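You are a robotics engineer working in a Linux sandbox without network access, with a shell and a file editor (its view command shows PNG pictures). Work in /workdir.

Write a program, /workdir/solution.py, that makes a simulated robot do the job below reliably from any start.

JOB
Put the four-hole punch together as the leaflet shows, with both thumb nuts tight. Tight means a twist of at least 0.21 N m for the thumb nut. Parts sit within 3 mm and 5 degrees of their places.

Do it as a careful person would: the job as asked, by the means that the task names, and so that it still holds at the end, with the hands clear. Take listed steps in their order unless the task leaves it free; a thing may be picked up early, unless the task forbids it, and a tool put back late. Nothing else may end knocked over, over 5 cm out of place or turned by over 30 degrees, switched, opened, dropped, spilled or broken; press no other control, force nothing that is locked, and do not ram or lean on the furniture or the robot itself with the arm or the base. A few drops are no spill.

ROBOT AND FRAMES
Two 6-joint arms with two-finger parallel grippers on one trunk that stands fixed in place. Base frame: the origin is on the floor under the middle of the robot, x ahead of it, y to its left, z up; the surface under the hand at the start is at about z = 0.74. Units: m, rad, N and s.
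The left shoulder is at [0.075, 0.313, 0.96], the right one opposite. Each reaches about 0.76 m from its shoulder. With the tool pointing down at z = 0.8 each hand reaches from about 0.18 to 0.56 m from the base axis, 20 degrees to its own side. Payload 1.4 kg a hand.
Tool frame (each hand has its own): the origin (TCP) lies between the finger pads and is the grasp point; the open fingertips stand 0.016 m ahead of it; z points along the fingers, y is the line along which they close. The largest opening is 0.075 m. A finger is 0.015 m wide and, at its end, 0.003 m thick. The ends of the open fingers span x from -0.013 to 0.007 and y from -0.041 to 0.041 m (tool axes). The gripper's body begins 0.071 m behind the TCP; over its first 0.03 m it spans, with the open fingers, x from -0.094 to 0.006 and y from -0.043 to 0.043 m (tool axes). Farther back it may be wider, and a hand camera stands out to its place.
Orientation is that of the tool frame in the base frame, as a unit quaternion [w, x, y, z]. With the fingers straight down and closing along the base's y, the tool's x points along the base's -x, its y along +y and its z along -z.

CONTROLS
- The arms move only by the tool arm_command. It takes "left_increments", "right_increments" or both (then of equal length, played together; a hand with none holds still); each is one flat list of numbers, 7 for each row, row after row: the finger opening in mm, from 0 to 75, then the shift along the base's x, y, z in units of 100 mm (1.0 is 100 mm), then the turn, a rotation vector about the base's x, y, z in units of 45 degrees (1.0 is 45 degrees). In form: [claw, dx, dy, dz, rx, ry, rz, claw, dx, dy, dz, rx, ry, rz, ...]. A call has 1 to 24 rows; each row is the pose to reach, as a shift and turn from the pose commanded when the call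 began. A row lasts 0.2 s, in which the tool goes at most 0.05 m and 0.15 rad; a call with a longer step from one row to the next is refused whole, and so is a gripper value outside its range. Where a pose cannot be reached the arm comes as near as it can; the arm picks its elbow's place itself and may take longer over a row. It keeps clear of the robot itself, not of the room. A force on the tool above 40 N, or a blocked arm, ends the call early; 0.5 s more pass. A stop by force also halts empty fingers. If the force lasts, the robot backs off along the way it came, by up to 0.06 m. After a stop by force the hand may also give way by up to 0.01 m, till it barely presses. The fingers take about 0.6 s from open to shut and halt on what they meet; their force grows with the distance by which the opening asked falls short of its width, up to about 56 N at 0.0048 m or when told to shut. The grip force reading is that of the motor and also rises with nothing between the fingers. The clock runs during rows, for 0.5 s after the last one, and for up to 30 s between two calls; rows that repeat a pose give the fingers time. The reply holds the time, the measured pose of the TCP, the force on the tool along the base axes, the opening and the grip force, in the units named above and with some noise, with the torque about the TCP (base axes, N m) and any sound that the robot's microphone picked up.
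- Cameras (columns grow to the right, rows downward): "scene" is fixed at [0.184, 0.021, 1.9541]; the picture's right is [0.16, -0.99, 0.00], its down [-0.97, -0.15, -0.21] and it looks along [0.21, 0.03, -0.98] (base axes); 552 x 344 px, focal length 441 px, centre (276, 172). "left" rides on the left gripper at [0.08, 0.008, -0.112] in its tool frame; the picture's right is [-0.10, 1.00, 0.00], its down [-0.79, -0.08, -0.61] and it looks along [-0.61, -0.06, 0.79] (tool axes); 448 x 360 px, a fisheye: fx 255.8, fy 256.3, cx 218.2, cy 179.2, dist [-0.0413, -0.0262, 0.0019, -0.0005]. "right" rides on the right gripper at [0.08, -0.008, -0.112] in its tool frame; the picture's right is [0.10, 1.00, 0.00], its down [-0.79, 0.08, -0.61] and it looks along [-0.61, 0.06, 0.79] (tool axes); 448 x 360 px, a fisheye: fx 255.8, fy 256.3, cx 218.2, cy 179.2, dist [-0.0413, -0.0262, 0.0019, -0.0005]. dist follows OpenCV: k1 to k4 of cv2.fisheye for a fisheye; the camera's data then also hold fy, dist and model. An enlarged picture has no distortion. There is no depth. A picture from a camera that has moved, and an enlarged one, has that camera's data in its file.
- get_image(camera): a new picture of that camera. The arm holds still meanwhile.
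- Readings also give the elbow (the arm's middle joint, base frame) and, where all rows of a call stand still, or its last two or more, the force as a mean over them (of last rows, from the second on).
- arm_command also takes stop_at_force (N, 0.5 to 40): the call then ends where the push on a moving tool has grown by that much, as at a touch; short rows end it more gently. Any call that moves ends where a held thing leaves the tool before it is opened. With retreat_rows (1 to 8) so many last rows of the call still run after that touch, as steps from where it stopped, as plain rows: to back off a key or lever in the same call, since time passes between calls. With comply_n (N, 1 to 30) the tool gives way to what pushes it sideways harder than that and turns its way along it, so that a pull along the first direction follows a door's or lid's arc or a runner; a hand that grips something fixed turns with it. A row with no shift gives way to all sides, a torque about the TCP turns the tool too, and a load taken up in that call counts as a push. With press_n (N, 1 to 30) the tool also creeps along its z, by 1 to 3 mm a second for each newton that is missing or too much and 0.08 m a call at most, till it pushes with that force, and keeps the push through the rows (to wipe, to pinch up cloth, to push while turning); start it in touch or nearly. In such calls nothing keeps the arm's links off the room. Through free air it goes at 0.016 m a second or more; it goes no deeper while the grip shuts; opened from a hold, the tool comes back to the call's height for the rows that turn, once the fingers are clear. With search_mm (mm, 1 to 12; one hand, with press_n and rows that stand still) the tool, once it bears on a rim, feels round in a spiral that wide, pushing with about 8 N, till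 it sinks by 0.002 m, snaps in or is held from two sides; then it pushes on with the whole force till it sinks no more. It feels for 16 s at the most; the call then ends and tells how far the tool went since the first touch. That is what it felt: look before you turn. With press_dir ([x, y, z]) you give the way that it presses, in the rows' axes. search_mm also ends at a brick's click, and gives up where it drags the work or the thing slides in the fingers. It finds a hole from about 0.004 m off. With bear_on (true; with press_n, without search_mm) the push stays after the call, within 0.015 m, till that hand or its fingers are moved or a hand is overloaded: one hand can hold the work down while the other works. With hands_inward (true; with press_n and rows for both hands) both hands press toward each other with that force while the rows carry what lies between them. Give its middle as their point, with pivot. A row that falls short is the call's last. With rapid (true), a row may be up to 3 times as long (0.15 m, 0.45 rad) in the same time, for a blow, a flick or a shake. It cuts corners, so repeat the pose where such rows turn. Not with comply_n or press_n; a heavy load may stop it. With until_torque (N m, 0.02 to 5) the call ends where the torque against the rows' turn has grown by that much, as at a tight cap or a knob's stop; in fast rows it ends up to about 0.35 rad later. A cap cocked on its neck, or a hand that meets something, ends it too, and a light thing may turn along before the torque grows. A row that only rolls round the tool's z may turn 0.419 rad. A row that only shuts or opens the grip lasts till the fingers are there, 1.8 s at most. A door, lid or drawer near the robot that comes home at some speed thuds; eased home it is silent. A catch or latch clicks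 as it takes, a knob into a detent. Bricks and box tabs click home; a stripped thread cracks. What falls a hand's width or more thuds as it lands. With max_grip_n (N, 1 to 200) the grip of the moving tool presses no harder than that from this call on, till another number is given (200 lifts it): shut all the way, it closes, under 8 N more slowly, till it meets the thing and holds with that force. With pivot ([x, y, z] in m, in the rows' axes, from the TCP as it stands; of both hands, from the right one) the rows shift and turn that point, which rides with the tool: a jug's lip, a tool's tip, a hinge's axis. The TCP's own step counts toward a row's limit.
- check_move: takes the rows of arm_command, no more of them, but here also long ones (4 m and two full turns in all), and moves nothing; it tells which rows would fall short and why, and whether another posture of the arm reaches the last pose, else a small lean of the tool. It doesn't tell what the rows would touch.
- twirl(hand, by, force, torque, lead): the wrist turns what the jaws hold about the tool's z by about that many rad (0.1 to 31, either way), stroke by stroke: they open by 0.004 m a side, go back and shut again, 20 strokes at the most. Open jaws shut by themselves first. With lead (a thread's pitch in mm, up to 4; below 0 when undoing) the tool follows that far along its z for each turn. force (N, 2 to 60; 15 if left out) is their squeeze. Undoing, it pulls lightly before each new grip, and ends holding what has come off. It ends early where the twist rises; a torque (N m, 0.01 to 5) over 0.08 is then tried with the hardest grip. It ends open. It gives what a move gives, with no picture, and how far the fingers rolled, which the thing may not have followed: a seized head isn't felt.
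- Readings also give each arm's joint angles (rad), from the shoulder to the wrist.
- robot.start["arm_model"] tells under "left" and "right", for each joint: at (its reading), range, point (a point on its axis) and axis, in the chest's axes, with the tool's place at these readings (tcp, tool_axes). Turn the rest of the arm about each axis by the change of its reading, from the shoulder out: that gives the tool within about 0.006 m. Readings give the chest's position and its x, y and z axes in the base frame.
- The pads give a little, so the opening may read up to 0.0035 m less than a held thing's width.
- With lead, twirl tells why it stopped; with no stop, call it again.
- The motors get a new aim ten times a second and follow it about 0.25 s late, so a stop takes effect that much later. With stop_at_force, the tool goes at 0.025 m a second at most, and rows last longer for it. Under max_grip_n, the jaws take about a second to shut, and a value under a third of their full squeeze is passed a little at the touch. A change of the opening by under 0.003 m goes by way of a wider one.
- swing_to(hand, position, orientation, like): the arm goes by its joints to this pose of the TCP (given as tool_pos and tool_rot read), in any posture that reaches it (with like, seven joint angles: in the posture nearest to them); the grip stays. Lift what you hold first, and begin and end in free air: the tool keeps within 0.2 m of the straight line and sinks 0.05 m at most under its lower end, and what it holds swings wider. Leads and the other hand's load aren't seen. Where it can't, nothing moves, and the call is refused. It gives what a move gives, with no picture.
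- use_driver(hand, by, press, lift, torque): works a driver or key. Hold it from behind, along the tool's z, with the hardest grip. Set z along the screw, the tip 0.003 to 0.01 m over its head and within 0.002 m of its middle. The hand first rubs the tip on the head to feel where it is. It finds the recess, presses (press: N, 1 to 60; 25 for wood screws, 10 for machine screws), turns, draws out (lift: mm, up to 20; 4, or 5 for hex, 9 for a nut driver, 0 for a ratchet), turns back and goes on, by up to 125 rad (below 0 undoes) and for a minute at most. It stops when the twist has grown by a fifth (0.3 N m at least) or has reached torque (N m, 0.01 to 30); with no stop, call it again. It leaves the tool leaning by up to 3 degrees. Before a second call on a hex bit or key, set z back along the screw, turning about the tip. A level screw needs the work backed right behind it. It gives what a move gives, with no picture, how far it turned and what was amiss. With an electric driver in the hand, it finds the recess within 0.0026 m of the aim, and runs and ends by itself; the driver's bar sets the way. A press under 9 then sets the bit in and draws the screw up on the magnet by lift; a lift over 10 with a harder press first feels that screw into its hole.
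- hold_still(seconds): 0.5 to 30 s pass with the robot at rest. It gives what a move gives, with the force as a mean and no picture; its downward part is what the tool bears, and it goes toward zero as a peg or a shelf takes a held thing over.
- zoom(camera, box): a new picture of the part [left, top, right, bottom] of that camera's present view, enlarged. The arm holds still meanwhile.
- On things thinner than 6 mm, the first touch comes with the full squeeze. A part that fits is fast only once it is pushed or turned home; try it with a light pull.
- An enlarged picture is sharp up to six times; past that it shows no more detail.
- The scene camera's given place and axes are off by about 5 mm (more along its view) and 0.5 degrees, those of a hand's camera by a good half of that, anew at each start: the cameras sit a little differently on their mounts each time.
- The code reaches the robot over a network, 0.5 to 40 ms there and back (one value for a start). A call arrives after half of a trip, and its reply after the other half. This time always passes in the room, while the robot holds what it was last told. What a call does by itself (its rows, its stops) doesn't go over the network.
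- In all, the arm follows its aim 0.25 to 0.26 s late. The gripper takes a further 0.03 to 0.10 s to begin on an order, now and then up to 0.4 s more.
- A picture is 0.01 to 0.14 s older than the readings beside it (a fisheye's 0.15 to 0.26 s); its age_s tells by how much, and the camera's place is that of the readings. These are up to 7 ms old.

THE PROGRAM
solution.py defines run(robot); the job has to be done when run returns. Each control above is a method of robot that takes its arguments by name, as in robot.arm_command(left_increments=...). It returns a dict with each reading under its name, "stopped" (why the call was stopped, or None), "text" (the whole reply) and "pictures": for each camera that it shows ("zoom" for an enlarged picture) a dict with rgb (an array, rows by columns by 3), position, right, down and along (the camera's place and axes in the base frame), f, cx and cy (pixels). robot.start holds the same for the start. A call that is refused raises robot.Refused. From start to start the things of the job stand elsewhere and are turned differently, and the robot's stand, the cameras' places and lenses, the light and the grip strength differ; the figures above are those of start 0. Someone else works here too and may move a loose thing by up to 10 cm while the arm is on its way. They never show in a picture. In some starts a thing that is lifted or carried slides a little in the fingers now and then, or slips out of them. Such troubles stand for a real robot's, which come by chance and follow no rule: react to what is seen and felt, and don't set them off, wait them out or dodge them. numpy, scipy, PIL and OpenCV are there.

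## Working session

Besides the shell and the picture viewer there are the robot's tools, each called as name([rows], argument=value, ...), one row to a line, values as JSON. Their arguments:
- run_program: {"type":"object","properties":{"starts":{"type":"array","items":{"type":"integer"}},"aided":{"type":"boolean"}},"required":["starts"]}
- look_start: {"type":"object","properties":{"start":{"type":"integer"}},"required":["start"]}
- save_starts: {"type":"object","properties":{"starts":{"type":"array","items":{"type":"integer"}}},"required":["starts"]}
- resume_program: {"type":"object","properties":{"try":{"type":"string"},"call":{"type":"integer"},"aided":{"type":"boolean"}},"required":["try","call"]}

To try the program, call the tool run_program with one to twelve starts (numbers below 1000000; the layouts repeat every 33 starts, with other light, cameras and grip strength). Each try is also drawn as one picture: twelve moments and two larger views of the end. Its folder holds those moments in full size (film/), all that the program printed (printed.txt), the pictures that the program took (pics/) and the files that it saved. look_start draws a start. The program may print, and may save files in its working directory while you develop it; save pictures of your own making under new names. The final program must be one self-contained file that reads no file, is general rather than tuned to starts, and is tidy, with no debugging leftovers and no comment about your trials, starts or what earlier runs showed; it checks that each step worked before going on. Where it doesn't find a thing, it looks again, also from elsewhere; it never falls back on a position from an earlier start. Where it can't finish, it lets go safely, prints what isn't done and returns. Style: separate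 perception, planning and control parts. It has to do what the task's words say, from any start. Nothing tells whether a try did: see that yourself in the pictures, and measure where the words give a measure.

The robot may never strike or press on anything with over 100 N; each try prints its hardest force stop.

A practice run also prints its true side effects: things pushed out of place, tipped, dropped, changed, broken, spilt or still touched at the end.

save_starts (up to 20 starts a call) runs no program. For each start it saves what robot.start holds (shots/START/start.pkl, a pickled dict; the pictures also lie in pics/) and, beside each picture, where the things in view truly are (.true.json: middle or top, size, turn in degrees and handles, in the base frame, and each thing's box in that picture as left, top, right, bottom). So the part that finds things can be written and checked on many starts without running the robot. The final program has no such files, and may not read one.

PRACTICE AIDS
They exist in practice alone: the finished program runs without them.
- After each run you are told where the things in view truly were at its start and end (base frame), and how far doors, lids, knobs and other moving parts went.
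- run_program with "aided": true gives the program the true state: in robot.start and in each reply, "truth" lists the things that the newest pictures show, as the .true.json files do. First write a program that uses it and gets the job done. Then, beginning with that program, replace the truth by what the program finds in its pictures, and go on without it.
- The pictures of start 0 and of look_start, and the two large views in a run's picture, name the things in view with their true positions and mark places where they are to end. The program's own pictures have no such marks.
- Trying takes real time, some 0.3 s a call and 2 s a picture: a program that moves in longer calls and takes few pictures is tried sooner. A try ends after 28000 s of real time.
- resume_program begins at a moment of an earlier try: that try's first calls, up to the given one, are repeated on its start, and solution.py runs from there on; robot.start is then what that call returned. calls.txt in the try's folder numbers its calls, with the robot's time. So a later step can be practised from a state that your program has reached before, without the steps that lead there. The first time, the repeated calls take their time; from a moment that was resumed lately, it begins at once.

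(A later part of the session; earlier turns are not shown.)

```bash
cd /workdir; cat src/a_geometry.py src/b_shapes.py
```

```text
"""Assemble the four-hole punch as its leaflet shows.

The program has five parts: geometry (poses, the arms' kinematics and the shapes
of all things), perception, planning, control, and the job itself.  Poses are
4 x 4 matrices in the base frame; lengths are in metres.
"""
import copy
import itertools
from dataclasses import dataclass, replace
from functools import cache, cached_property

import cv2
import numpy as np
from scipy import ndimage
from scipy.spatial.transform import Rotation

# =============================================================================
# Geometry
# =============================================================================

MM = 1e-3
TABLE = 0.74
UP = np.array([0.0, 0.0, 1.0])
FINGERS_DOWN = np.diag([-1.0, 1.0, -1.0])


def turn(vector):
    """Rotation matrices of rotation vectors."""
    vector = np.asarray(vector, float)
    matrices = Rotation.from_rotvec(vector.reshape(-1, 3)).as_matrix()
    return matrices.reshape(vector.shape[:-1] + (3, 3))


def turn_vector(matrix):
    """Rotation vectors of rotation matrices."""
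    vectors = Rotation.from_matrix(matrix[..., :3, :3].reshape(-1, 3, 3)).as_rotvec()
    return vectors.reshape(matrix.shape[:-2] + (3,))


def about(axis, angle):
    """Rotation matrices about the x (0), y (1) or z (2) axis."""
    angle = np.asarray(angle, float)
    i, j = (axis + 1) % 3, (axis + 2) % 3
    matrix = np.zeros(angle.shape + (3, 3))
    matrix[..., axis, axis] = 1
    matrix[..., i, i] = matrix[..., j, j] = np.cos(angle)
    matrix[..., j, i] = np.sin(angle)
    matrix[..., i, j] = -np.sin(angle)
    return matrix


def pose(rotation=np.eye(3), position=(0, 0, 0)):
    rotation, position = np.asarray(rotation), np.asarray(position)
    matrix = np.zeros(np.broadcast_shapes(rotation.shape[:-2], position.shape[:-1]) + (4, 4))
    matrix[..., :3, :3], matrix[..., :3, 3], matrix[..., 3, 3] = rotation, position, 1
    return matrix


def shift(vector):
    return pose(position=vector)


def rotate(rotation, vector):
    return (rotation[..., :3, :3] @ np.asarray(vector, float)[..., None])[..., 0]


def inverse(matrix):
    back = np.swapaxes(matrix[..., :3, :3], -1, -2)
    return pose(back, -rotate(back, matrix[..., :3, 3]))


def carry(matrix, points):
    """Points given in the frame of a pose, in the frame that the pose is given in."""
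    return np.asarray(points) @ matrix[:3, :3].T + matrix[:3, 3]


def twisted(matrix, twist):
    """The pose turned about its own origin by twist[:3] and shifted by twist[3:]."""
    return pose(turn(twist[..., :3]) @ matrix[..., :3, :3], matrix[..., :3, 3] + twist[..., 3:])


def twist_between(start, end):
    rotation = end[..., :3, :3] @ np.swapaxes(start[..., :3, :3], -1, -2)
    return np.concatenate([turn_vector(rotation), end[..., :3, 3] - start[..., :3, 3]], -1)


def raised(matrix, height):
    return shift(np.multiply.outer(height, UP)) @ matrix


def on_table(x, y, yaw):
    return pose(about(2, yaw), np.stack(np.broadcast_arrays(x, y, TABLE), -1))


def yaw_of(matrix):
    return np.arctan2(matrix[..., 1, 0], matrix[..., 0, 0])


def tool_rotation(yaw, pitch):
    """Fingers down and closing level; with a pitch their tips point toward the yaw."""
    return about(2, yaw) @ about(1, -np.asarray(pitch, float)) @ FINGERS_DOWN


def unit(vector):
    return vector / (np.linalg.norm(vector, axis=-1, keepdims=True) + 1e-12)


def rotation_onto(start, end):
    """The least rotation that takes one unit vector to another."""
    axis = np.cross(start, end)
    sine = np.linalg.norm(axis, axis=-1, keepdims=True)
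    axis = np.where(sine > 1e-9, unit(axis), [1.0, 0.0, 0.0])
    return turn(axis * np.arctan2(sine, np.sum(start * end, -1, keepdims=True)))


def angle_between(a, b):
    return np.arccos(np.clip(np.sum(unit(a) * unit(b), -1), -1, 1))


def wrap(angle):
    return (angle + np.pi) % (2 * np.pi) - np.pi


def grid(*axes):
    """All combinations of the values, one in each row."""
    return np.stack(np.meshgrid(*axes, indexing="ij"), -1).reshape(-1, len(axes))


class Kinematics:
    """Closed-form kinematics of one arm.

    A posture is (azimuth, shoulder, elbow, wrist pitch, wrist swing, roll), the
    same for both arms, with the elbow at zero when it is straight.
    """

    JOINTS = [0, 1, 3, 4, 5, 6]

    def __init__(self, model, chest):
        at, limits, points, axes = (np.array(model[key], float)[self.JOINTS]
                                    for key in ("at", "range", "point", "axis"))
        tool_axes = np.array(model["tool_axes"], float).T
        outward = unit(np.cross(axes[1], UP))
        links = np.diff(points, axis=0) @ np.array([outward, UP]).T
        self.shoulder = np.r_[points[0, :2], points[1, 2]] + chest
        self.offset = links[0, 0]
        self.upper, self.fore = np.linalg.norm(links[1:3], axis=1)
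        self.bend = at[1] + at[2] - np.arctan2(*links[2])
        pitch = at[1:4].sum()
        self.drop = links[3] @ [np.sin(pitch), np.cos(pitch)]
        wrist = points[3] + self.drop * (np.sin(pitch) * outward + np.cos(pitch) * UP)
        self.tool = tool_axes.T @ (np.array(model["tcp"]) - wrist)
        self.signs = np.sign([axes[0, 2], 1, 1, 1, axes[4] @ outward, -axes[5] @ tool_axes[:, 2]])
        self.zeros = np.array([0, 0, self.bend, 0, np.pi / 2, 0])
        self.low, self.high = np.sort((limits.T - self.zeros) * self.signs, axis=0)

    def readings(self, posture):
        """The seven joint angles as the robot counts them."""
        return np.insert(posture * self.signs + self.zeros, 2, 0.0)

    def forward(self, posture):
        azimuth, lean, elbow, wrist, swing, roll = np.moveaxis(posture, -1, 0)
        pitch = lean + elbow + self.bend + wrist
        links = ((self.upper, lean), (self.fore, lean + elbow), (self.drop, pitch))
        out = self.offset + sum(length * np.sin(angle) for length, angle in links)
        up = sum(length * np.cos(angle) for length, angle in links)
        rotation = (about(2, azimuth) @ about(1, pitch - np.pi) @ about(0, swing)
                    @ about(2, roll) @ FINGERS_DOWN)
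        centre = self.shoulder + np.stack([out * np.cos(azimuth), out * np.sin(azimuth), up], -1)
        return pose(rotation, centre + rotation @ self.tool)

    def jacobian(self, posture):
        """The tool's turn and shift for each radian of each joint, one joint in each row."""
        posture = posture[..., None, :]
        return twist_between(self.forward(posture), self.forward(posture + 1e-5 * np.eye(6))) / 1e-5

    def backward(self, tool):
        """The posture for a tool pose; beyond reach its elbow is straight."""
        x, y, z = np.moveaxis(tool[..., :3, 3] - tool[..., :3, :3] @ self.tool - self.shoulder, -1, 0)
        azimuth = np.arctan2(y, x)
        hand = about(2, -azimuth) @ tool[..., :3, :3] @ FINGERS_DOWN
        pitch = np.pi + np.arctan2(hand[..., 0, 2], hand[..., 2, 2])
        swing = np.arcsin(np.clip(-hand[..., 1, 2], -1, 1))
        roll = np.arctan2(hand[..., 1, 0], hand[..., 1, 1])
        out = np.hypot(x, y) - self.offset - self.drop * np.sin(pitch)
        up = z - self.drop * np.cos(pitch)
        cosine = (out ** 2 + up ** 2 - self.upper ** 2 - self.fore ** 2) / (2 * self.upper * self.fore)
        elbow = np.arccos(np.clip(cosine, -1, 1))
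        lean = np.arctan2(out, up) - np.arctan2(self.fore * np.sin(elbow),
                                                self.upper + self.fore * np.cos(elbow))
        return np.stack([azimuth, lean, elbow, pitch - lean - elbow - self.bend, swing, roll], -1)
from a_geometry import *  #DBG


class Shape:
    """A solid made of boxes and upright cylinders, with the rims of its holes and other lines.

    Boxes are (x0, x1, y0, y1, z0, z1), cylinders (x, y, z0, z1, radius), rims (x, y, z, radius),
    lines pairs of points and bevels (lower, upper) for each cylinder, all in millimetres.
    """

    def __init__(self, boxes=(), cylinders=(), rims=(), lines=(), bevels=0):
        self.boxes = np.reshape(boxes, (-1, 3, 2)) * MM
        self.cylinders = np.reshape(cylinders, (-1, 5)) * MM
        self.bevels = np.broadcast_to(bevels, (len(self.cylinders), 2)) * MM
        self.rims = np.reshape(rims, (-1, 4)) * MM
        self.lines = np.reshape(lines, (-1, 2, 3)) * MM

    @classmethod
    def joined(cls, shapes, offsets):
        """One solid made of several, each shifted by its offset."""
        parts = [(shape.boxes + offset[:, None], shape.cylinders + np.r_[offset, offset[2], 0],
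                  shape.rims + np.r_[offset, 0], shape.lines + offset, shape.bevels)
                 for shape, offset in zip(shapes, np.array(offsets, float))]
        return cls(*(np.concatenate(part) / MM for part in zip(*parts)))

    @staticmethod
    def _line(start, end):
        count = int(3 * np.sqrt(np.linalg.norm(end - start) / MM)) + 1
        points = start + np.outer((np.arange(count) + 0.5) / count, np.subtract(end, start))
        return points, np.tile(np.subtract(end, start) / count, (count, 1))

    @staticmethod
    def _circle(x, y, z, radius):
        count = int(np.clip(radius / MM * 5, 20, 48))
        angle = np.arange(count) * 2 * np.pi / count
        spoke = radius * np.c_[np.cos(angle), np.sin(angle), 0 * angle]
        return [x, y, z] + spoke, np.cross(UP, spoke) * 2 * np.pi / count

    @cached_property
    def _fixed_edges(self):
        edges = [self._circle(*rim) for rim in self.rims] + [self._line(*line) for line in self.lines]
        for (x, y, bottom, top, radius), (lower, upper) in zip(self.cylinders, self.bevels):
            circles = {(bottom, radius - lower), (bottom + lower, radius), (top - upper, radius), (top, radius - upper)}
            edges += [self._circle(x, y, *circle) for circle in circles]
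        for box in self.boxes:
            for a, b in itertools.combinations(grid(*box), 2):
                if np.count_nonzero(a != b) == 1:
                    edges.append(self._line(a, b))
        return edges

    def edges(self, eye):
        """Points on the edges seen from the eye, and the step along the edge at each."""
        edges = list(self._fixed_edges)
        for (x, y, bottom, top, radius), (lower, upper) in zip(self.cylinders, self.bevels):
            bearing = np.arctan2(eye[1] - y, eye[0] - x)
            spread = np.arccos(min(1, radius / np.hypot(eye[0] - x, eye[1] - y)))
            for angle in (bearing - spread, bearing + spread):
                side = np.array([x + radius * np.cos(angle), y + radius * np.sin(angle), 0])
                edges.append(self._line(side + (bottom + lower) * UP, side + (top - upper) * UP))
        points, steps = (np.vstack(part) for part in zip(*edges))
        seen = ~self.hides(points, eye)
        return points[seen], steps[seen]

    def hides(self, points, eye, margin=-0.15 * MM):
        """Which points lie behind the solid, grown by the margin, as seen from the eye."""
        ray = eye - points
        ray = np.where(np.abs(ray) < 1e-9, 1e-9, ray)
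        hidden = np.zeros(len(points), bool)
        for box in self.boxes:
            a, b = (box[:, 0] - margin - points) / ray, (box[:, 1] + margin - points) / ray
            enter, leave = np.minimum(a, b).max(1), np.maximum(a, b).min(1)
            hidden |= (leave > np.maximum(enter, 0)) & (enter < 1)
        square = ray[:, 0] ** 2 + ray[:, 1] ** 2
        for x, y, bottom, top, radius in self.cylinders:
            dx, dy = points[:, 0] - x, points[:, 1] - y
            middle = -(dx * ray[:, 0] + dy * ray[:, 1]) / square
            reach = middle ** 2 - (dx ** 2 + dy ** 2 - (radius + margin) ** 2) / square
            half = np.sqrt(np.maximum(reach, 0))
            a, b = (bottom - margin - points[:, 2]) / ray[:, 2], (top + margin - points[:, 2]) / ray[:, 2]
            enter = np.maximum(middle - half, np.minimum(a, b))
            leave = np.minimum(middle + half, np.maximum(a, b))
            hidden |= (reach > 0) & (leave > np.maximum(enter, 0)) & (enter < 1)
        return hidden

    @cached_property
    def pieces(self):
        """The corner points of each convex piece; tall boxes come in slices."""
        pieces = []
        for x, y, (bottom, top) in self.boxes:
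            levels = np.linspace(bottom, top, 2 + int((top - bottom) / (25 * MM)))
            pieces += [grid(x, y, pair) for pair in zip(levels, levels[1:])]
        return pieces + [np.vstack([self._circle(x, y, z, radius)[0] for z in (bottom, top)])
                         for x, y, bottom, top, radius in self.cylinders]

    @cached_property
    def corners(self):
        return np.vstack(self.pieces)

    @cached_property
    def skin(self):
        """Points all over the surface, a good centimetre apart."""
        points = []
        for box in self.boxes:
            block = grid(*[np.linspace(low, high, 2 + int((high - low) / (13 * MM))) for low, high in box])
            points.append(block[np.isclose(block[..., None], box).any((1, 2))])
        for x, y, bottom, top, radius in self.cylinders:
            points += [self._circle(x, y, z, radius)[0][::3]
                       for z in np.linspace(bottom, top, 2 + int((top - bottom) / (13 * MM)))]
        return np.vstack(points)

    @cached_property
    def bounds(self):
        return grid(*zip(self.corners.min(0), self.corners.max(0)))

    @cached_property
    def middle(self):
        return self.bounds.mean(0)

    @cached_property
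    def height(self):
        return self.corners[:, 2].max()


# What a pixel can show.
HIDDEN, BARE, BLUE, YELLOW, RED, WOOD, STEEL, BLACK = range(8)


@dataclass(frozen=True, eq=False)
class Kind:
    """A sort of thing: its shape, the materials it may show, and how it is held.

    The fingers close on the width, with their tips at the grip height above its lower face.
    """

    name: str
    shape: Shape
    materials: tuple
    count: int = 1
    width: float = 0.0
    grip: float = 0.0
    reversible: bool = False
    weight: float = 0.0

    @property
    def small(self):
        return not len(self.shape.boxes)


# The frame of a bar lies under the middle of its row of holes, with x along the row.
HOLES = (-120, -40, 40, 120)
STUDS = (-158, 158)
BASE = Kind("base", Shape([(-180, 180, -58, 32, 0, 16)], [(x, 0, 16, 65, 3.95) for x in STUDS],
                          [(x, 0, 16, 5.3) for x in HOLES]), (BLUE,), 1, 90 * MM)
BED = Kind("paper bed", Shape([(-172, 172, -36, 22, 0, 10), (-140, 140, 14.3, 22, 10, 18.5)], (),
                              [(x, 0, 10, 9.85) for x in HOLES] + [(x, 0, 10, 4.8) for x in STUDS]),
           (YELLOW, WOOD), 1, 58 * MM, 2.5 * MM, weight=2.0)
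GUIDE = Kind("guide bar", Shape([(-172, 172, -13, 13, 0, 16)], (),
                                [(x, 0, 16, 9) for x in HOLES] + [(x, 0, 13, 3.3) for x in HOLES]
                                + [(x, 0, 16, 4.8) for x in STUDS]),
             (STEEL, BLACK, BLUE), 1, 26 * MM, 3 * MM, True, weight=3.0)
HANDLE = Kind("handle bar", Shape([(-138, 138, -15.5, 15.5, 0, 20)]), (RED, WOOD), 1, 31 * MM, 3 * MM, True,
              weight=1.5)

# The frame of a small part lies in the middle of its lower face, with z along its axis.
DIE = Kind("die", Shape((), [(0, 0, 0, 7, 5), (0, 0, 7, 17, 9.1)], [(0, 0, 0, 3.15), (0, 0, 17, 3.15)],
                        bevels=[(0.8, 0), (0.6, 0.6)]), (STEEL, BLACK), 4, 18 * MM, 9 * MM)
COLLAR = Kind("collar", Shape((), [(0, 0, 0, 12, 11)], [(0, 0, 0, 5.1), (0, 0, 12, 5.1)], bevels=0.4),
              (BLACK, STEEL), 2, 22 * MM, 3 * MM, True)
NUT = Kind("thumb nut", Shape((), [(0, 0, 0, 4, 8), (0, 0, 4, 13, 14)], [(0, 0, 0, 4.2), (0, 0, 13, 4.2)],
                              bevels=[(0, 0), (0, 0.6)]), (YELLOW, WOOD, BLACK), 2, 28 * MM, 4 * MM)
SPRING = Kind("spring", Shape((), [(0, 0, 0, 26, 7.4)], bevels=0.4), (YELLOW, WOOD, BLACK), 4, 15 * MM, 11 * MM, True)
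PIN = Kind("pin", Shape((), [(0, 0, 0, 37, 3), (0, 0, 37, 49, 7.9)], bevels=[(0.9, 0), (0, 1.3)]),
           (BLACK, STEEL), 4, 16 * MM, 39 * MM)
BARS = (BASE, BED, GUIDE, HANDLE)
SMALL_PARTS = (DIE, COLLAR, NUT, SPRING, PIN)

# What else stands on the table.
SLOTS = (-50, 0, 50, 100)
PLATE = (-125, 125, -45, 45, 0, 5)
DIE_RACK = Kind("die rack", Shape([PLATE, (-75, 125, -41, -6.5, 5, 13)], [(x, 25, 5, 22, 3.5) for x in SLOTS],
                                  [(x, -24, 13, 5.3) for x in SLOTS]), (WOOD,))
PIN_RACK = Kind("pin rack", Shape([PLATE, (-75, 125, -17, 17, 5, 27)], (), [(x, 0, 27, 3.4) for x in SLOTS]),
                (WOOD,))
LEAFLET = Kind("leaflet", Shape([(0, 3, -210, 210, 0, 297)], lines=(
    [((0, -200, z), (0, 200, z)) for z in (94, 186)] + [((0, y, 94), (0, y, 280)) for y in (-100.5, 0, 100.5)]
    + [((0, -194, z), (0, -60, z)) for z in (28, 62)] + [((0, y, 28), (0, y, 62)) for y in (-194, -60)])),
    (BLUE, YELLOW, RED, WOOD, STEEL, BLACK))
LEAFLET_LEAN = pose(about(1, 0.51))
TRUNK = Kind("robot", Shape([(-200, 167, -437, 437, 56, 122)], [(60, y, 122, 280, 55) for y in (-300, 300)]),
             (BLUE, STEEL, BLACK))


@dataclass(eq=False)
class Thing:
    """Something at a place; once it is seated it belongs to the punch."""

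    kind: Kind
    place: np.ndarray
    seated: bool = False

    @property
    def shape(self):
        return self.kind.shape

    @property
    def middle(self):
        return carry(self.place, self.shape.middle)

    @property
    def bulk(self):
        """The middle of a bar, or of the thick piece of a small part."""
        return carry(self.place, self.shape.cylinders[-1, 2:4].mean() * UP) if self.kind.small else self.middle

    @property
    def bounds(self):
        return carry(self.place, self.shape.bounds)

    @property
    def corners(self):
        return carry(self.place, self.shape.corners)

    @property
    def pieces(self):
        return [carry(self.place, piece) for piece in self.shape.pieces]

    @property
    def tilt(self):
        return angle_between(self.place[:3, 2], UP)

    def hides(self, points, eye, margin=0.8 * MM):
        back = inverse(self.place)
        return self.shape.hides(carry(back, points), carry(back, eye), margin)

    def contains(self, points, margin):
        return self.hides(points, points + 1e-6, margin)

    def tops_under(self, point):
        """The heights of the flat tops that lie under or over a point."""
        local, boxes = carry(inverse(self.place), point), self.shape.boxes
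        inside = ((boxes[:, :2, 0] < local[:2]) & (local[:2] < boxes[:, :2, 1])).all(1)
        return [carry(self.place, [*local[:2], top])[2] for top in boxes[inside, 2, 1]]


class Gripper:
    """The hand's shape in the tool frame."""

    # Sections of a finger from its tip back: z, x of the far edge, x of the near edge, thickness.
    SECTIONS = np.array([(16, -7, 6, 2.8), (0, -19, 6.5, 5.5), (-10, -28, 7, 7.5), (-25, -45, 7, 14),
                         (-40, -70, 7, 21), (-50, -96, 7, 25), (-62, -96, 7, 26)]) * MM
    BODY = Shape([(-96, 7, -46, 46, -84, -60), (-92, -60, -16, 16, -115, -85), (-15, 85, -5, 5, -128, -117)],
                 [(-44, 0, -190, -85, 31)])
    CAMERA = Shape([(-14, 14, -14, 14, -24, 0)])

    @classmethod
    def finger_pieces(cls, opening):
        pieces = []
        for side in (-1, 1):
            rings = [grid([far, near], side * (opening / 2 + np.array([0, thickness])), [z])
                     for z, far, near, thickness in cls.SECTIONS]
            pieces += [np.vstack(pair) for pair in zip(rings, rings[1:])]
        return pieces

    @classmethod
    def finger_skin(cls, opening):
        points = []
        for z in np.array([16, 13, 10, 6, 2, -3, -9, -16, -24, -32, -41, -50]) * MM:
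            far, near, thickness = (np.interp(-z, -cls.SECTIONS[:, 0], cls.SECTIONS[:, i]) for i in (1, 2, 3))
            across = np.linspace(far, near, 4 + int((near - far) / (16 * MM)))
            points.append(grid(across, np.outer([-1, 1], [opening / 2, opening / 2 + thickness]).ravel(), [z]))
        return np.vstack(points)

    @classmethod
    def body_skin(cls, mount):
        return np.vstack([cls.BODY.skin, carry(mount, cls.CAMERA.skin)])

    @staticmethod
    def finger_outline(opening):
        """The edges of both fingers that stand out in the hand's camera."""
        corners = np.array([(-45, 0, -35), (-6.5, 0, 16), (5.5, 0, 16), (5.5, 2.5, 16), (6, 7, -10), (6.5, 15, -29)])
        chains = [(corners + [0, opening / MM / 2, 0]) * [1, side, 1] for side in (-1, 1)]
        return Shape(lines=[line for chain in chains for line in zip(chain, chain[1:])])
```

```bash
cd /workdir; cat src/c_vision.py src/d_calib.py
```

```text
from b_shapes import *  #DBG


# =============================================================================
# Perception: pictures, colours and edges
# =============================================================================

def paint_hull(image, pixels, value):
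    cv2.fillConvexPoly(image, cv2.convexHull(np.round(pixels * 8).astype(np.int32)), value, shift=3)


class View:
    """An enlarged picture with its camera's pose, the table's colour in it and a mask of the hand."""

    DIRECTIONS = 8

    def __init__(self, picture, camera, table=None, hand=()):
        self.rgb = np.asarray(picture["rgb"])
        self.focal = float(picture["f"])
        self.centre = np.array([picture["cx"], picture["cy"]]) - 0.5
        self.camera = camera
        self.table = table
        self.masked = self.silhouette(hand, 2 + 0.006 * self.focal)
        self._edge_maps = {}

    def crop(self, points, margin):
        """The part of the view within a margin, in metres, around some points."""
        pixels, size = self.project(points), np.array(self.rgb.shape[1::-1])
        spare = margin / self.pixel_size(np.mean(points, 0)) + 8
        low = np.clip(pixels.min(0) - spare, 0, size - 32).astype(int)
        high = np.clip(pixels.max(0) + spare, low + 32, size).astype(int)
        window = np.s_[low[1]:high[1], low[0]:high[0]]
        cx, cy = self.centre - low + 0.5
        part = View(dict(rgb=self.rgb[window], f=self.focal, cx=cx, cy=cy), self.camera, self.table)
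        part.masked = self.masked[window]
        if self.table is not None:
            part.materials = self.materials[window]
        return part

    def nudged(self, pixels):
        """The view with all that it projects moved by so many pixels."""
        view = copy.copy(self)
        view.centre = self.centre + pixels
        return view

    @property
    def eye(self):
        return self.camera[:3, 3]

    def local(self, points):
        return (np.asarray(points) - self.eye) @ self.camera[:3, :3]

    def project(self, points):
        local = self.local(points)
        return self.centre + self.focal * local[..., :2] / np.maximum(local[..., 2:], 5 * MM)

    def rays(self, pixels):
        slopes = (np.asarray(pixels, float) - self.centre) / self.focal
        return unit(np.concatenate([slopes, np.ones_like(slopes[..., :1])], -1) @ self.camera[:3, :3].T)

    def ground(self, pixels, height):
        """Where the pixels' rays meet the level plane at that height."""
        rays = self.rays(pixels)
        return self.eye + rays * ((height - self.eye[2]) / np.minimum(rays[..., 2:], -1e-3))

    def pixel_size(self, point):
        return max(self.local(point)[2], 0.02) / self.focal

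    def takes_in(self, thing):
        """Whether some of a thing may lie in the picture."""
        pixels = self.project(thing.bounds)
        return (pixels.min(0) < self.rgb.shape[1::-1]).all() and (pixels.max(0) > 0).all()

    def silhouette(self, pieces, margin=0):
        """A mask of convex pieces, grown by the margin in pixels."""
        mask = np.zeros(self.rgb.shape[:2], np.uint8)
        for corners in pieces:
            if self.local(corners)[:, 2].max() > 5 * MM:
                paint_hull(mask, self.project(corners), 1)
        size = 2 * int(round(margin)) + 1
        return cv2.dilate(mask, np.ones((size, size), np.uint8)) > 0

    def shows(self, pixels):
        """Which pixels lie inside the picture and not on the hand."""
        height, width = self.rgb.shape[:2]
        inside = (pixels > 2).all(-1) & (pixels < [width - 3, height - 3]).all(-1)
        return inside & ~self.at(self.masked, pixels)

    def at(self, image, pixels):
        """The values of a picture-sized array at the nearest pixels."""
        columns = np.clip(pixels[..., 0] + 0.5, 0, image.shape[1] - 1).astype(int)
        rows = np.clip(pixels[..., 1] + 0.5, 0, image.shape[0] - 1).astype(int)
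        return image[rows, columns]

    @cached_property
    def materials(self):
        """The material at each pixel, judged by its colour against the table's."""
        tone = np.log((cv2.GaussianBlur(self.rgb, (0, 0), 0.8).astype(np.float32) + 6) / np.float32(self.table + 6))
        tone = cv2.transform(tone, np.float32([[1, 0, -1], [1, -1, 0], [1 / 3, 1 / 3, 1 / 3]]))
        samples = tone[::6, ::6].reshape(-1, 3)
        bare = (np.abs(samples) < [0.15, 0.1, 0.6]).all(1)
        if bare.mean() > 0.2:
            tone -= np.median(samples[bare], 0)
        warm, red, light = cv2.split(tone)
        materials = np.full(warm.shape, BARE, np.uint8)
        materials[(warm < -0.1) | (light > 0.45)] = STEEL
        materials[(light < -0.8) & (warm < 0.12)] = BLACK
        materials[(warm < -0.38) & (red < -0.15) & (light < -0.25)] = BLUE
        materials[(warm > 0.25) & (red > 0.11)] = WOOD
        materials[(warm > 0.22) & (red < 0.33 * warm)] = YELLOW
        materials[(red > 0.45) & (red > 0.7 * warm)] = RED
        materials[self.masked] = HIDDEN
        return materials

    def unexplained(self, things):
        """The materials, with those that known things account for hidden."""
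        materials = self.materials.copy()
        for thing in things:
            if thing.kind.materials == (WOOD,) or not self.takes_in(thing):
                continue
            margin = min(2.5 * MM / self.pixel_size(thing.middle), 10) + 1
            covered = self.silhouette(thing.pieces, margin)
            own = np.isin(np.arange(8), thing.kind.materials + (BARE,))
            materials[covered] = np.where(own, HIDDEN, np.arange(8))[materials[covered]]
        return materials

    @cached_property
    def smooth(self):
        return cv2.GaussianBlur(np.sqrt(self.rgb.astype(np.float32) / 255), (0, 0), 0.8)

    @cached_property
    def _gradient(self):
        """The strength of the edge at each pixel, and twice its direction as a unit vector."""
        gx = cv2.Sobel(self.smooth, cv2.CV_32F, 1, 0, scale=1 / 8)
        gy = cv2.Sobel(self.smooth, cv2.CV_32F, 0, 1, scale=1 / 8)
        add = np.ones((1, 3), np.float32)
        cosine, sine = cv2.transform(gx * gx - gy * gy, add), cv2.transform(2 * gx * gy, add)
        square = cv2.magnitude(cosine, sine) + 1e-12
        return np.sqrt(square), cosine / square, sine / square

    @cached_property
    def faint(self):
        """The strength of an edge that just stands out from the grain."""
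        return max(0.008, 2.5 * float(np.median(self._gradient[0][::4, ::4])))

    def edge_maps(self, scale):
        """For each direction, a map (shrunk by the scale) of how near such an edge lies."""
        if scale not in self._edge_maps:
            strength, cosine, sine = self._gradient
            clear = strength ** 2 / (strength ** 2 + (2 * self.faint) ** 2)
            maps = []
            for angle in np.arange(self.DIRECTIONS) * 2 * np.pi / self.DIRECTIONS:
                agree = np.maximum(cosine * float(np.cos(angle)) + sine * float(np.sin(angle)), 0)
                pooled = cv2.dilate(clear * agree ** 3, np.ones((scale, scale), np.uint8),
                                    anchor=(0, 0))[::scale, ::scale]
                maps.append(cv2.GaussianBlur(pooled, (3, 3), 0.7))
            self._edge_maps[scale] = np.array(maps)
        return self._edge_maps[scale]

    def nearest_edges(self, pixels, normals, reach):
        """The offset along each normal to the most likely edge, and that edge's strength."""
        steps = np.arange(-np.ceil(reach) - 2, np.ceil(reach) + 3)
        lines = (pixels[:, None] + normals[:, None] * steps[:, None]).astype(np.float32)
        profile = cv2.remap(self.smooth, lines[..., 0], lines[..., 1], cv2.INTER_LINEAR,
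                            borderMode=cv2.BORDER_REPLICATE)
        slope = np.sqrt(np.square(profile[:, 2:] - profile[:, :-2]).sum(2)) / 2
        before, here, after = slope[:, :-2], slope[:, 1:-1], slope[:, 2:]
        merit = np.sqrt(here) * np.exp(-0.5 * (steps[2:-2] / reach) ** 2) * (here >= before) * (here >= after)
        index = np.arange(len(pixels)), merit.argmax(1)
        before, here, after = before[index], here[index], after[index]
        offsets = steps[2:-2][index[1]] + 0.5 * (before - after) / np.minimum(before - 2 * here + after, -1e-9)
        _, cosine, sine = self._gradient
        found = pixels + normals * offsets[:, None]
        agree = (self.at(cosine, found) * (normals[:, 0] ** 2 - normals[:, 1] ** 2)
                 + self.at(sine, found) * 2 * normals[:, 0] * normals[:, 1])
        return offsets, here * (merit[index] > 0) * (agree > 0.5)


@dataclass
class Trace:
    """The points of a shape's edges that one view can show."""

    view: View
    points: np.ndarray
    pixels: np.ndarray
    normals: np.ndarray
    lengths: np.ndarray

    @classmethod
    def of(cls, view, shape, place, others=()):
        points, steps = shape.edges(carry(inverse(place), view.eye))
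        points, steps = carry(place, points), steps @ place[:3, :3].T
        keep = view.shows(view.project(points)) & (view.local(points)[:, 2] > 0.02)
        points, steps = points[keep], steps[keep]
        for other in others:
            if len(points) and view.takes_in(other):
                keep = ~other.hides(points, view.eye)
                points, steps = points[keep], steps[keep]
        along = view.project(points + steps / 2) - view.project(points - steps / 2)
        return cls(view, points, view.project(points), unit(along)[:, ::-1] * [-1, 1],
                   np.linalg.norm(along, axis=1))

    def thinned(self, most):
        step = 1 + len(self.points) // most
        return Trace(self.view, self.points[::step], self.pixels[::step], self.normals[::step],
                     self.lengths[::step] * step)

    def support(self, pixels, tolerance):
        """The length of edge that the picture bears out, for each of many places of the points."""
        scale = int(np.clip(np.ceil(tolerance / self.view.pixel_size(self.points.mean(0))), 2, 12))
        maps = self.view.edge_maps(scale)
        angles = np.arctan2(self.normals[:, 1], self.normals[:, 0])
        bins = np.round(angles / np.pi * len(maps)).astype(int) % len(maps)
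        cells = np.clip((pixels + 0.5) / scale, 0, np.array(maps.shape[:0:-1]) - 1).astype(int)
        return maps[bins, cells[..., 1], cells[..., 0]] @ self.lengths

    def gradient(self):
        """How far each point moves along its normal, in pixels, for a shift in space."""
        local = self.view.local(self.points)
        slope = (self.normals * local[:, :2]).sum(1) / local[:, 2]
        return (np.c_[self.normals, -slope] * self.view.focal / local[:, 2:]) @ self.view.camera[:3, :3].T


@dataclass
class Fit:
    """A pose found from edges, how well they fix it, and the share of them that was there."""

    place: np.ndarray
    information: np.ndarray
    share: float
    length: float


def edge_scores(views, shape, place, twists, step, others=()):
    """How well the pictures' edges agree with the shape at each of many nearby poses."""
    total, weight = np.zeros(len(twists)), 1e-9
    moves = twisted(place, twists) @ inverse(place)
    for view in views:
        trace = Trace.of(view, shape, place, others).thinned(250)
        if len(trace.points):
            points = trace.points @ moves[:, :3, :3].transpose(0, 2, 1) + moves[:, None, :3, 3]
            total += trace.support(view.project(points), step)
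            weight += trace.lengths.sum()
    return total / weight


def refine(views, shape, place, spread, reach, others=(), expected=None):
    """Fit a shape's pose to the edges that lie within reach of it.

    The spread holds the standard deviations, in turn and shift, of the pose around the expected one.
    """
    expected = place if expected is None else expected
    prior = np.diag(1 / np.asarray(spread, float) ** 2)
    fit = Fit(place, np.zeros((6, 6)), 0.0, 0.0)
    for part in (1, 0.6, 0.35, 0.2, 0):
        rows = []
        for view in views:
            trace = Trace.of(view, shape, fit.place, others)
            if len(trace.points):
                size = view.pixel_size(trace.points.mean(0))
                span = max(2.0, 0.3 * MM / size, part * reach / size)
                offsets, strengths = view.nearest_edges(trace.pixels, trace.normals, span)
                gradient = trace.gradient()
                trust = np.clip(strengths / view.faint - 0.7, 0, 2) / 2
                rows.append(np.c_[np.cross(trace.points - fit.place[:3, 3], gradient), gradient, offsets,
                                  trust, trace.lengths, np.full(len(trust), span), np.full(len(trust), size)])
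        if not rows:
            break
        rows = np.vstack(rows)
        jacobian, (offsets, trust, lengths, spans, sizes) = rows[:, :6], rows[:, 6:].T
        worth = trust * lengths / np.maximum(8, 3 * MM / sizes) / np.maximum(1, 0.15 * MM / sizes) ** 2
        pull = prior @ twist_between(fit.place, expected)
        twist = np.zeros(6)
        for softness in (1.0, 0.5, 0.3, 0.25, 0.25):
            errors = offsets - jacobian @ twist
            weights = worth / (1 + (errors / np.maximum(0.7, softness * spans)) ** 2)
            information = jacobian.T @ (jacobian * weights[:, None])
            twist = np.linalg.solve(information + prior, jacobian.T @ (weights * offsets) + pull)
        found = (trust > 0.15) & (np.abs(errors) < np.maximum(1.2, 0.35 * MM / sizes))
        fit = Fit(twisted(fit.place, twist), information, lengths @ found / lengths.sum(), lengths @ sizes)
    return fit


def locate(views, shape, place, spread, reach, others=(), swing=0.0, level=True):
    """Find a shape that lies within reach of a pose, turned about z by no more than the swing."""
    while reach > 2.5 * MM:
        step = reach / 5
        shifts = np.arange(-5, 6) * step
        count = int(np.ceil(swing * 0.12 / step))
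        twists = grid([0], [0], np.linspace(-swing, swing, 2 * count + 1), shifts, shifts, [0] if level else shifts)
        scores = edge_scores(views, shape, place, twists, step, others)
        scores *= 1 - 0.03 * np.sum(twists[:, 3:] ** 2, 1) / reach ** 2
        place = twisted(place, twists[scores.argmax()])
        reach, swing = 1.1 * step, swing / max(count, 1)
    return refine(views, shape, place, spread, max(reach, 2 * MM), others)


def table_colour(views):
    """The colour of the table: the commonest light one over its middle."""
    spots = grid(np.linspace(0.28, 0.66, 40), np.linspace(-0.55, 0.55, 100), [TABLE])
    colours = []
    for view in views:
        pixels = view.project(spots)
        colours.append(view.at(view.rgb, pixels[view.shows(pixels)]).astype(float))
    colours = np.vstack(colours)
    brightness = colours.sum(1)
    return np.median(colours[brightness >= np.percentile(brightness, 50)], 0)
from c_vision import *  #DBG


# =============================================================================
# Perception: where the hands truly are
# =============================================================================

class ArmModel:
    """Maps the tool pose that an arm reads to the true one, and back.

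    The errors are six joint offsets, the sag of the three pitch joints with reach,
    a shift of the whole arm, and a small twist of the tool.  The mount is the pose
    of the hand's camera in the tool frame, and table the table's colour in its pictures.
    """

    USUAL = np.r_[[0] * 6, 0.024, 0.012, 0.012, [0] * 9]
    SPREAD = np.r_[0.008, 0.012, 0.012, 0.07, 0.035, 0.045, [0.012] * 3, [0.03] * 3, [0.006] * 3, [0.0015] * 3]

    def __init__(self, kinematics, mount):
        self.kinematics = kinematics
        self.mount = mount
        self.errors = self.USUAL.copy()
        self.table = None

    def miss_in_middle(self, errors):
        """How far off the position reads in the middle of the arm's range, where it is nearly true."""
        middle = pose(FINGERS_DOWN, [0.42, 0.6 * self.kinematics.shoulder[1], 0.85])
        return self.from_posture(self.kinematics.backward(middle), errors)[..., :3, 3] - middle[:3, 3]

    def _offsets(self, posture, errors):
        pitch = posture[..., 1:4].sum(-1) + self.kinematics.bend
        wrist = 0.15 * np.sin(pitch)
        elbow = wrist + self.kinematics.fore * np.sin(posture[..., 1] + posture[..., 2])
        shoulder = elbow + self.kinematics.upper * np.sin(posture[..., 1])
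        levers = np.stack([0 * wrist, shoulder - 0.45, elbow - 0.3, wrist - 0.04, 0 * wrist, 0 * wrist], -1)
        return errors[..., :6] + levers * errors[..., 5:11]

    @staticmethod
    def _tool_twist(errors):
        return pose(turn(errors[..., 12:15]), errors[..., 15:18])

    def from_posture(self, posture, errors=None):
        errors = self.errors if errors is None else errors
        tool = self.kinematics.forward(posture + self._offsets(posture, errors))
        return shift(errors[..., 9:12]) @ tool @ self._tool_twist(errors)

    def true(self, read):
        return self.from_posture(self.kinematics.backward(read))

    def posture(self, true):
        """The posture to command for a true tool pose."""
        bent = self.kinematics.backward(shift(-self.errors[9:12]) @ true @ inverse(self._tool_twist(self.errors)))
        return bent - self._offsets(bent - self.errors[:6], self.errors)


@dataclass
class Shot:
    """Enlarged pictures taken by a hand's camera in one posture."""

    model: ArmModel
    posture: np.ndarray
    opening: float
    pictures: list

    @property
    def tool(self):
        return self.model.from_posture(self.posture)

    @cached_property
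    def _views(self):
        hand = Gripper.finger_pieces(self.opening) + Gripper.BODY.pieces[:1]
        return [View(picture, self.model.mount, hand=hand) for picture in self.pictures]

    def views(self):
        """The pictures, placed by the arm's model as it now stands."""
        for view in self._views:
            view.camera, view.table = self.tool @ self.model.mount, self.model.table
        return self._views


def views_of(shots):
    return [view for shot in shots for view in shot.views()]


def fit_mount(shot):
    """Correct the camera's mount by where it sees the fingers; False if they were not seen."""
    views = [View(picture, shot.model.mount) for picture in shot.pictures]
    fit = locate(views, Gripper.finger_outline(shot.opening), pose(), [0.004] * 6, 11 * MM, level=False)
    log('mount', twist_between(pose(), fit.place) * 1e3, '%.2f' % fit.share)  #DBG
    if fit.share > 0.6:
        shot.model.mount = inverse(fit.place) @ shot.model.mount
    return fit.share > 0.6


@dataclass
class Sighting:
    """The pose of a bar in a hand's camera, with the weights of its six errors."""

    model: ArmModel
    posture: np.ndarray
    thing: Thing
    seen: np.ndarray
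    weights: np.ndarray

    @classmethod
    def of(cls, model, posture, thing, camera, fit):
        lever = np.cross(np.eye(3), fit.place[:3, 3] - camera[:3, 3])
        spread = np.block([[np.eye(3), np.zeros((3, 3))], [lever.T, np.eye(3)]]) * np.repeat([0.003, 0.0008], 3)
        information = np.linalg.solve(np.eye(6) + fit.information @ spread @ spread.T, fit.information)
        values, vectors = np.linalg.eigh((information + information.T) / 2)
        weights = (vectors * np.sqrt(np.maximum(values, 0))).T @ np.kron(np.eye(2), camera[:3, :3])
        return cls(model, posture, thing, inverse(camera) @ fit.place, weights)


def calibrate(models, sightings):
    """Adjust the arms' errors and the bars' places until they agree with all sightings.

    Returns how far off each sighting remains, in standard deviations.
    """
    things = list({id(s.thing): s.thing for s in sightings}.values())
    size = len(ArmModel.SPREAD)
    scale = np.r_[np.tile(ArmModel.SPREAD, len(models)), np.tile([0.2, 0.2, 1.0], len(things))]
    values = np.r_[np.concatenate([model.errors for model in models]),
                   np.concatenate([[*thing.place[:2, 3], yaw_of(thing.place)] for thing in things])]
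    centre = np.r_[np.tile(ArmModel.USUAL, len(models)), values[size * len(models):]]
    which = np.array([[thing is s.thing for thing in things].index(True) for s in sightings])
    postures, seen, weights = (np.array([getattr(s, key) for s in sightings])
                               for key in ("posture", "seen", "weights"))

    def misfits(batch):
        cameras = np.zeros((len(batch), len(sightings), 4, 4))
        priors = [(batch - centre) / scale]
        for index, model in enumerate(models):
            errors = batch[:, index * size:(index + 1) * size]
            own = np.array([s.model is model for s in sightings])
            if own.any():
                cameras[:, own] = model.from_posture(postures[own], errors[:, None]) @ model.mount
            priors.append(model.miss_in_middle(errors) / (7 * MM))
        places = batch[:, size * len(models):].reshape(len(batch), -1, 3)[:, which]
        twists = twist_between(seen, inverse(cameras) @ on_table(*np.moveaxis(places, -1, 0)))
        return (weights @ twists[..., None])[..., 0], np.hstack(priors)

    nudges = 1e-5 * np.vstack([np.zeros(len(scale)), np.diag(scale)])
    for tolerance in (100, 10, 4, 3):
        errors, priors = misfits(values + nudges)
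        off = np.linalg.norm(errors[0], axis=1)
        rows = np.hstack([(errors / np.hypot(1, off / tolerance)[:, None]).reshape(len(nudges), -1), priors])
        jacobian = (rows[1:] - rows[0]).T / 1e-5
        values = values - scale * np.linalg.solve(jacobian.T @ jacobian, jacobian.T @ rows[0])
    for index, model in enumerate(models):
        model.errors = values[index * size:(index + 1) * size]
    for thing, place in zip(things, values[size * len(models):].reshape(-1, 3)):
        thing.place = on_table(*place)
    return off
```

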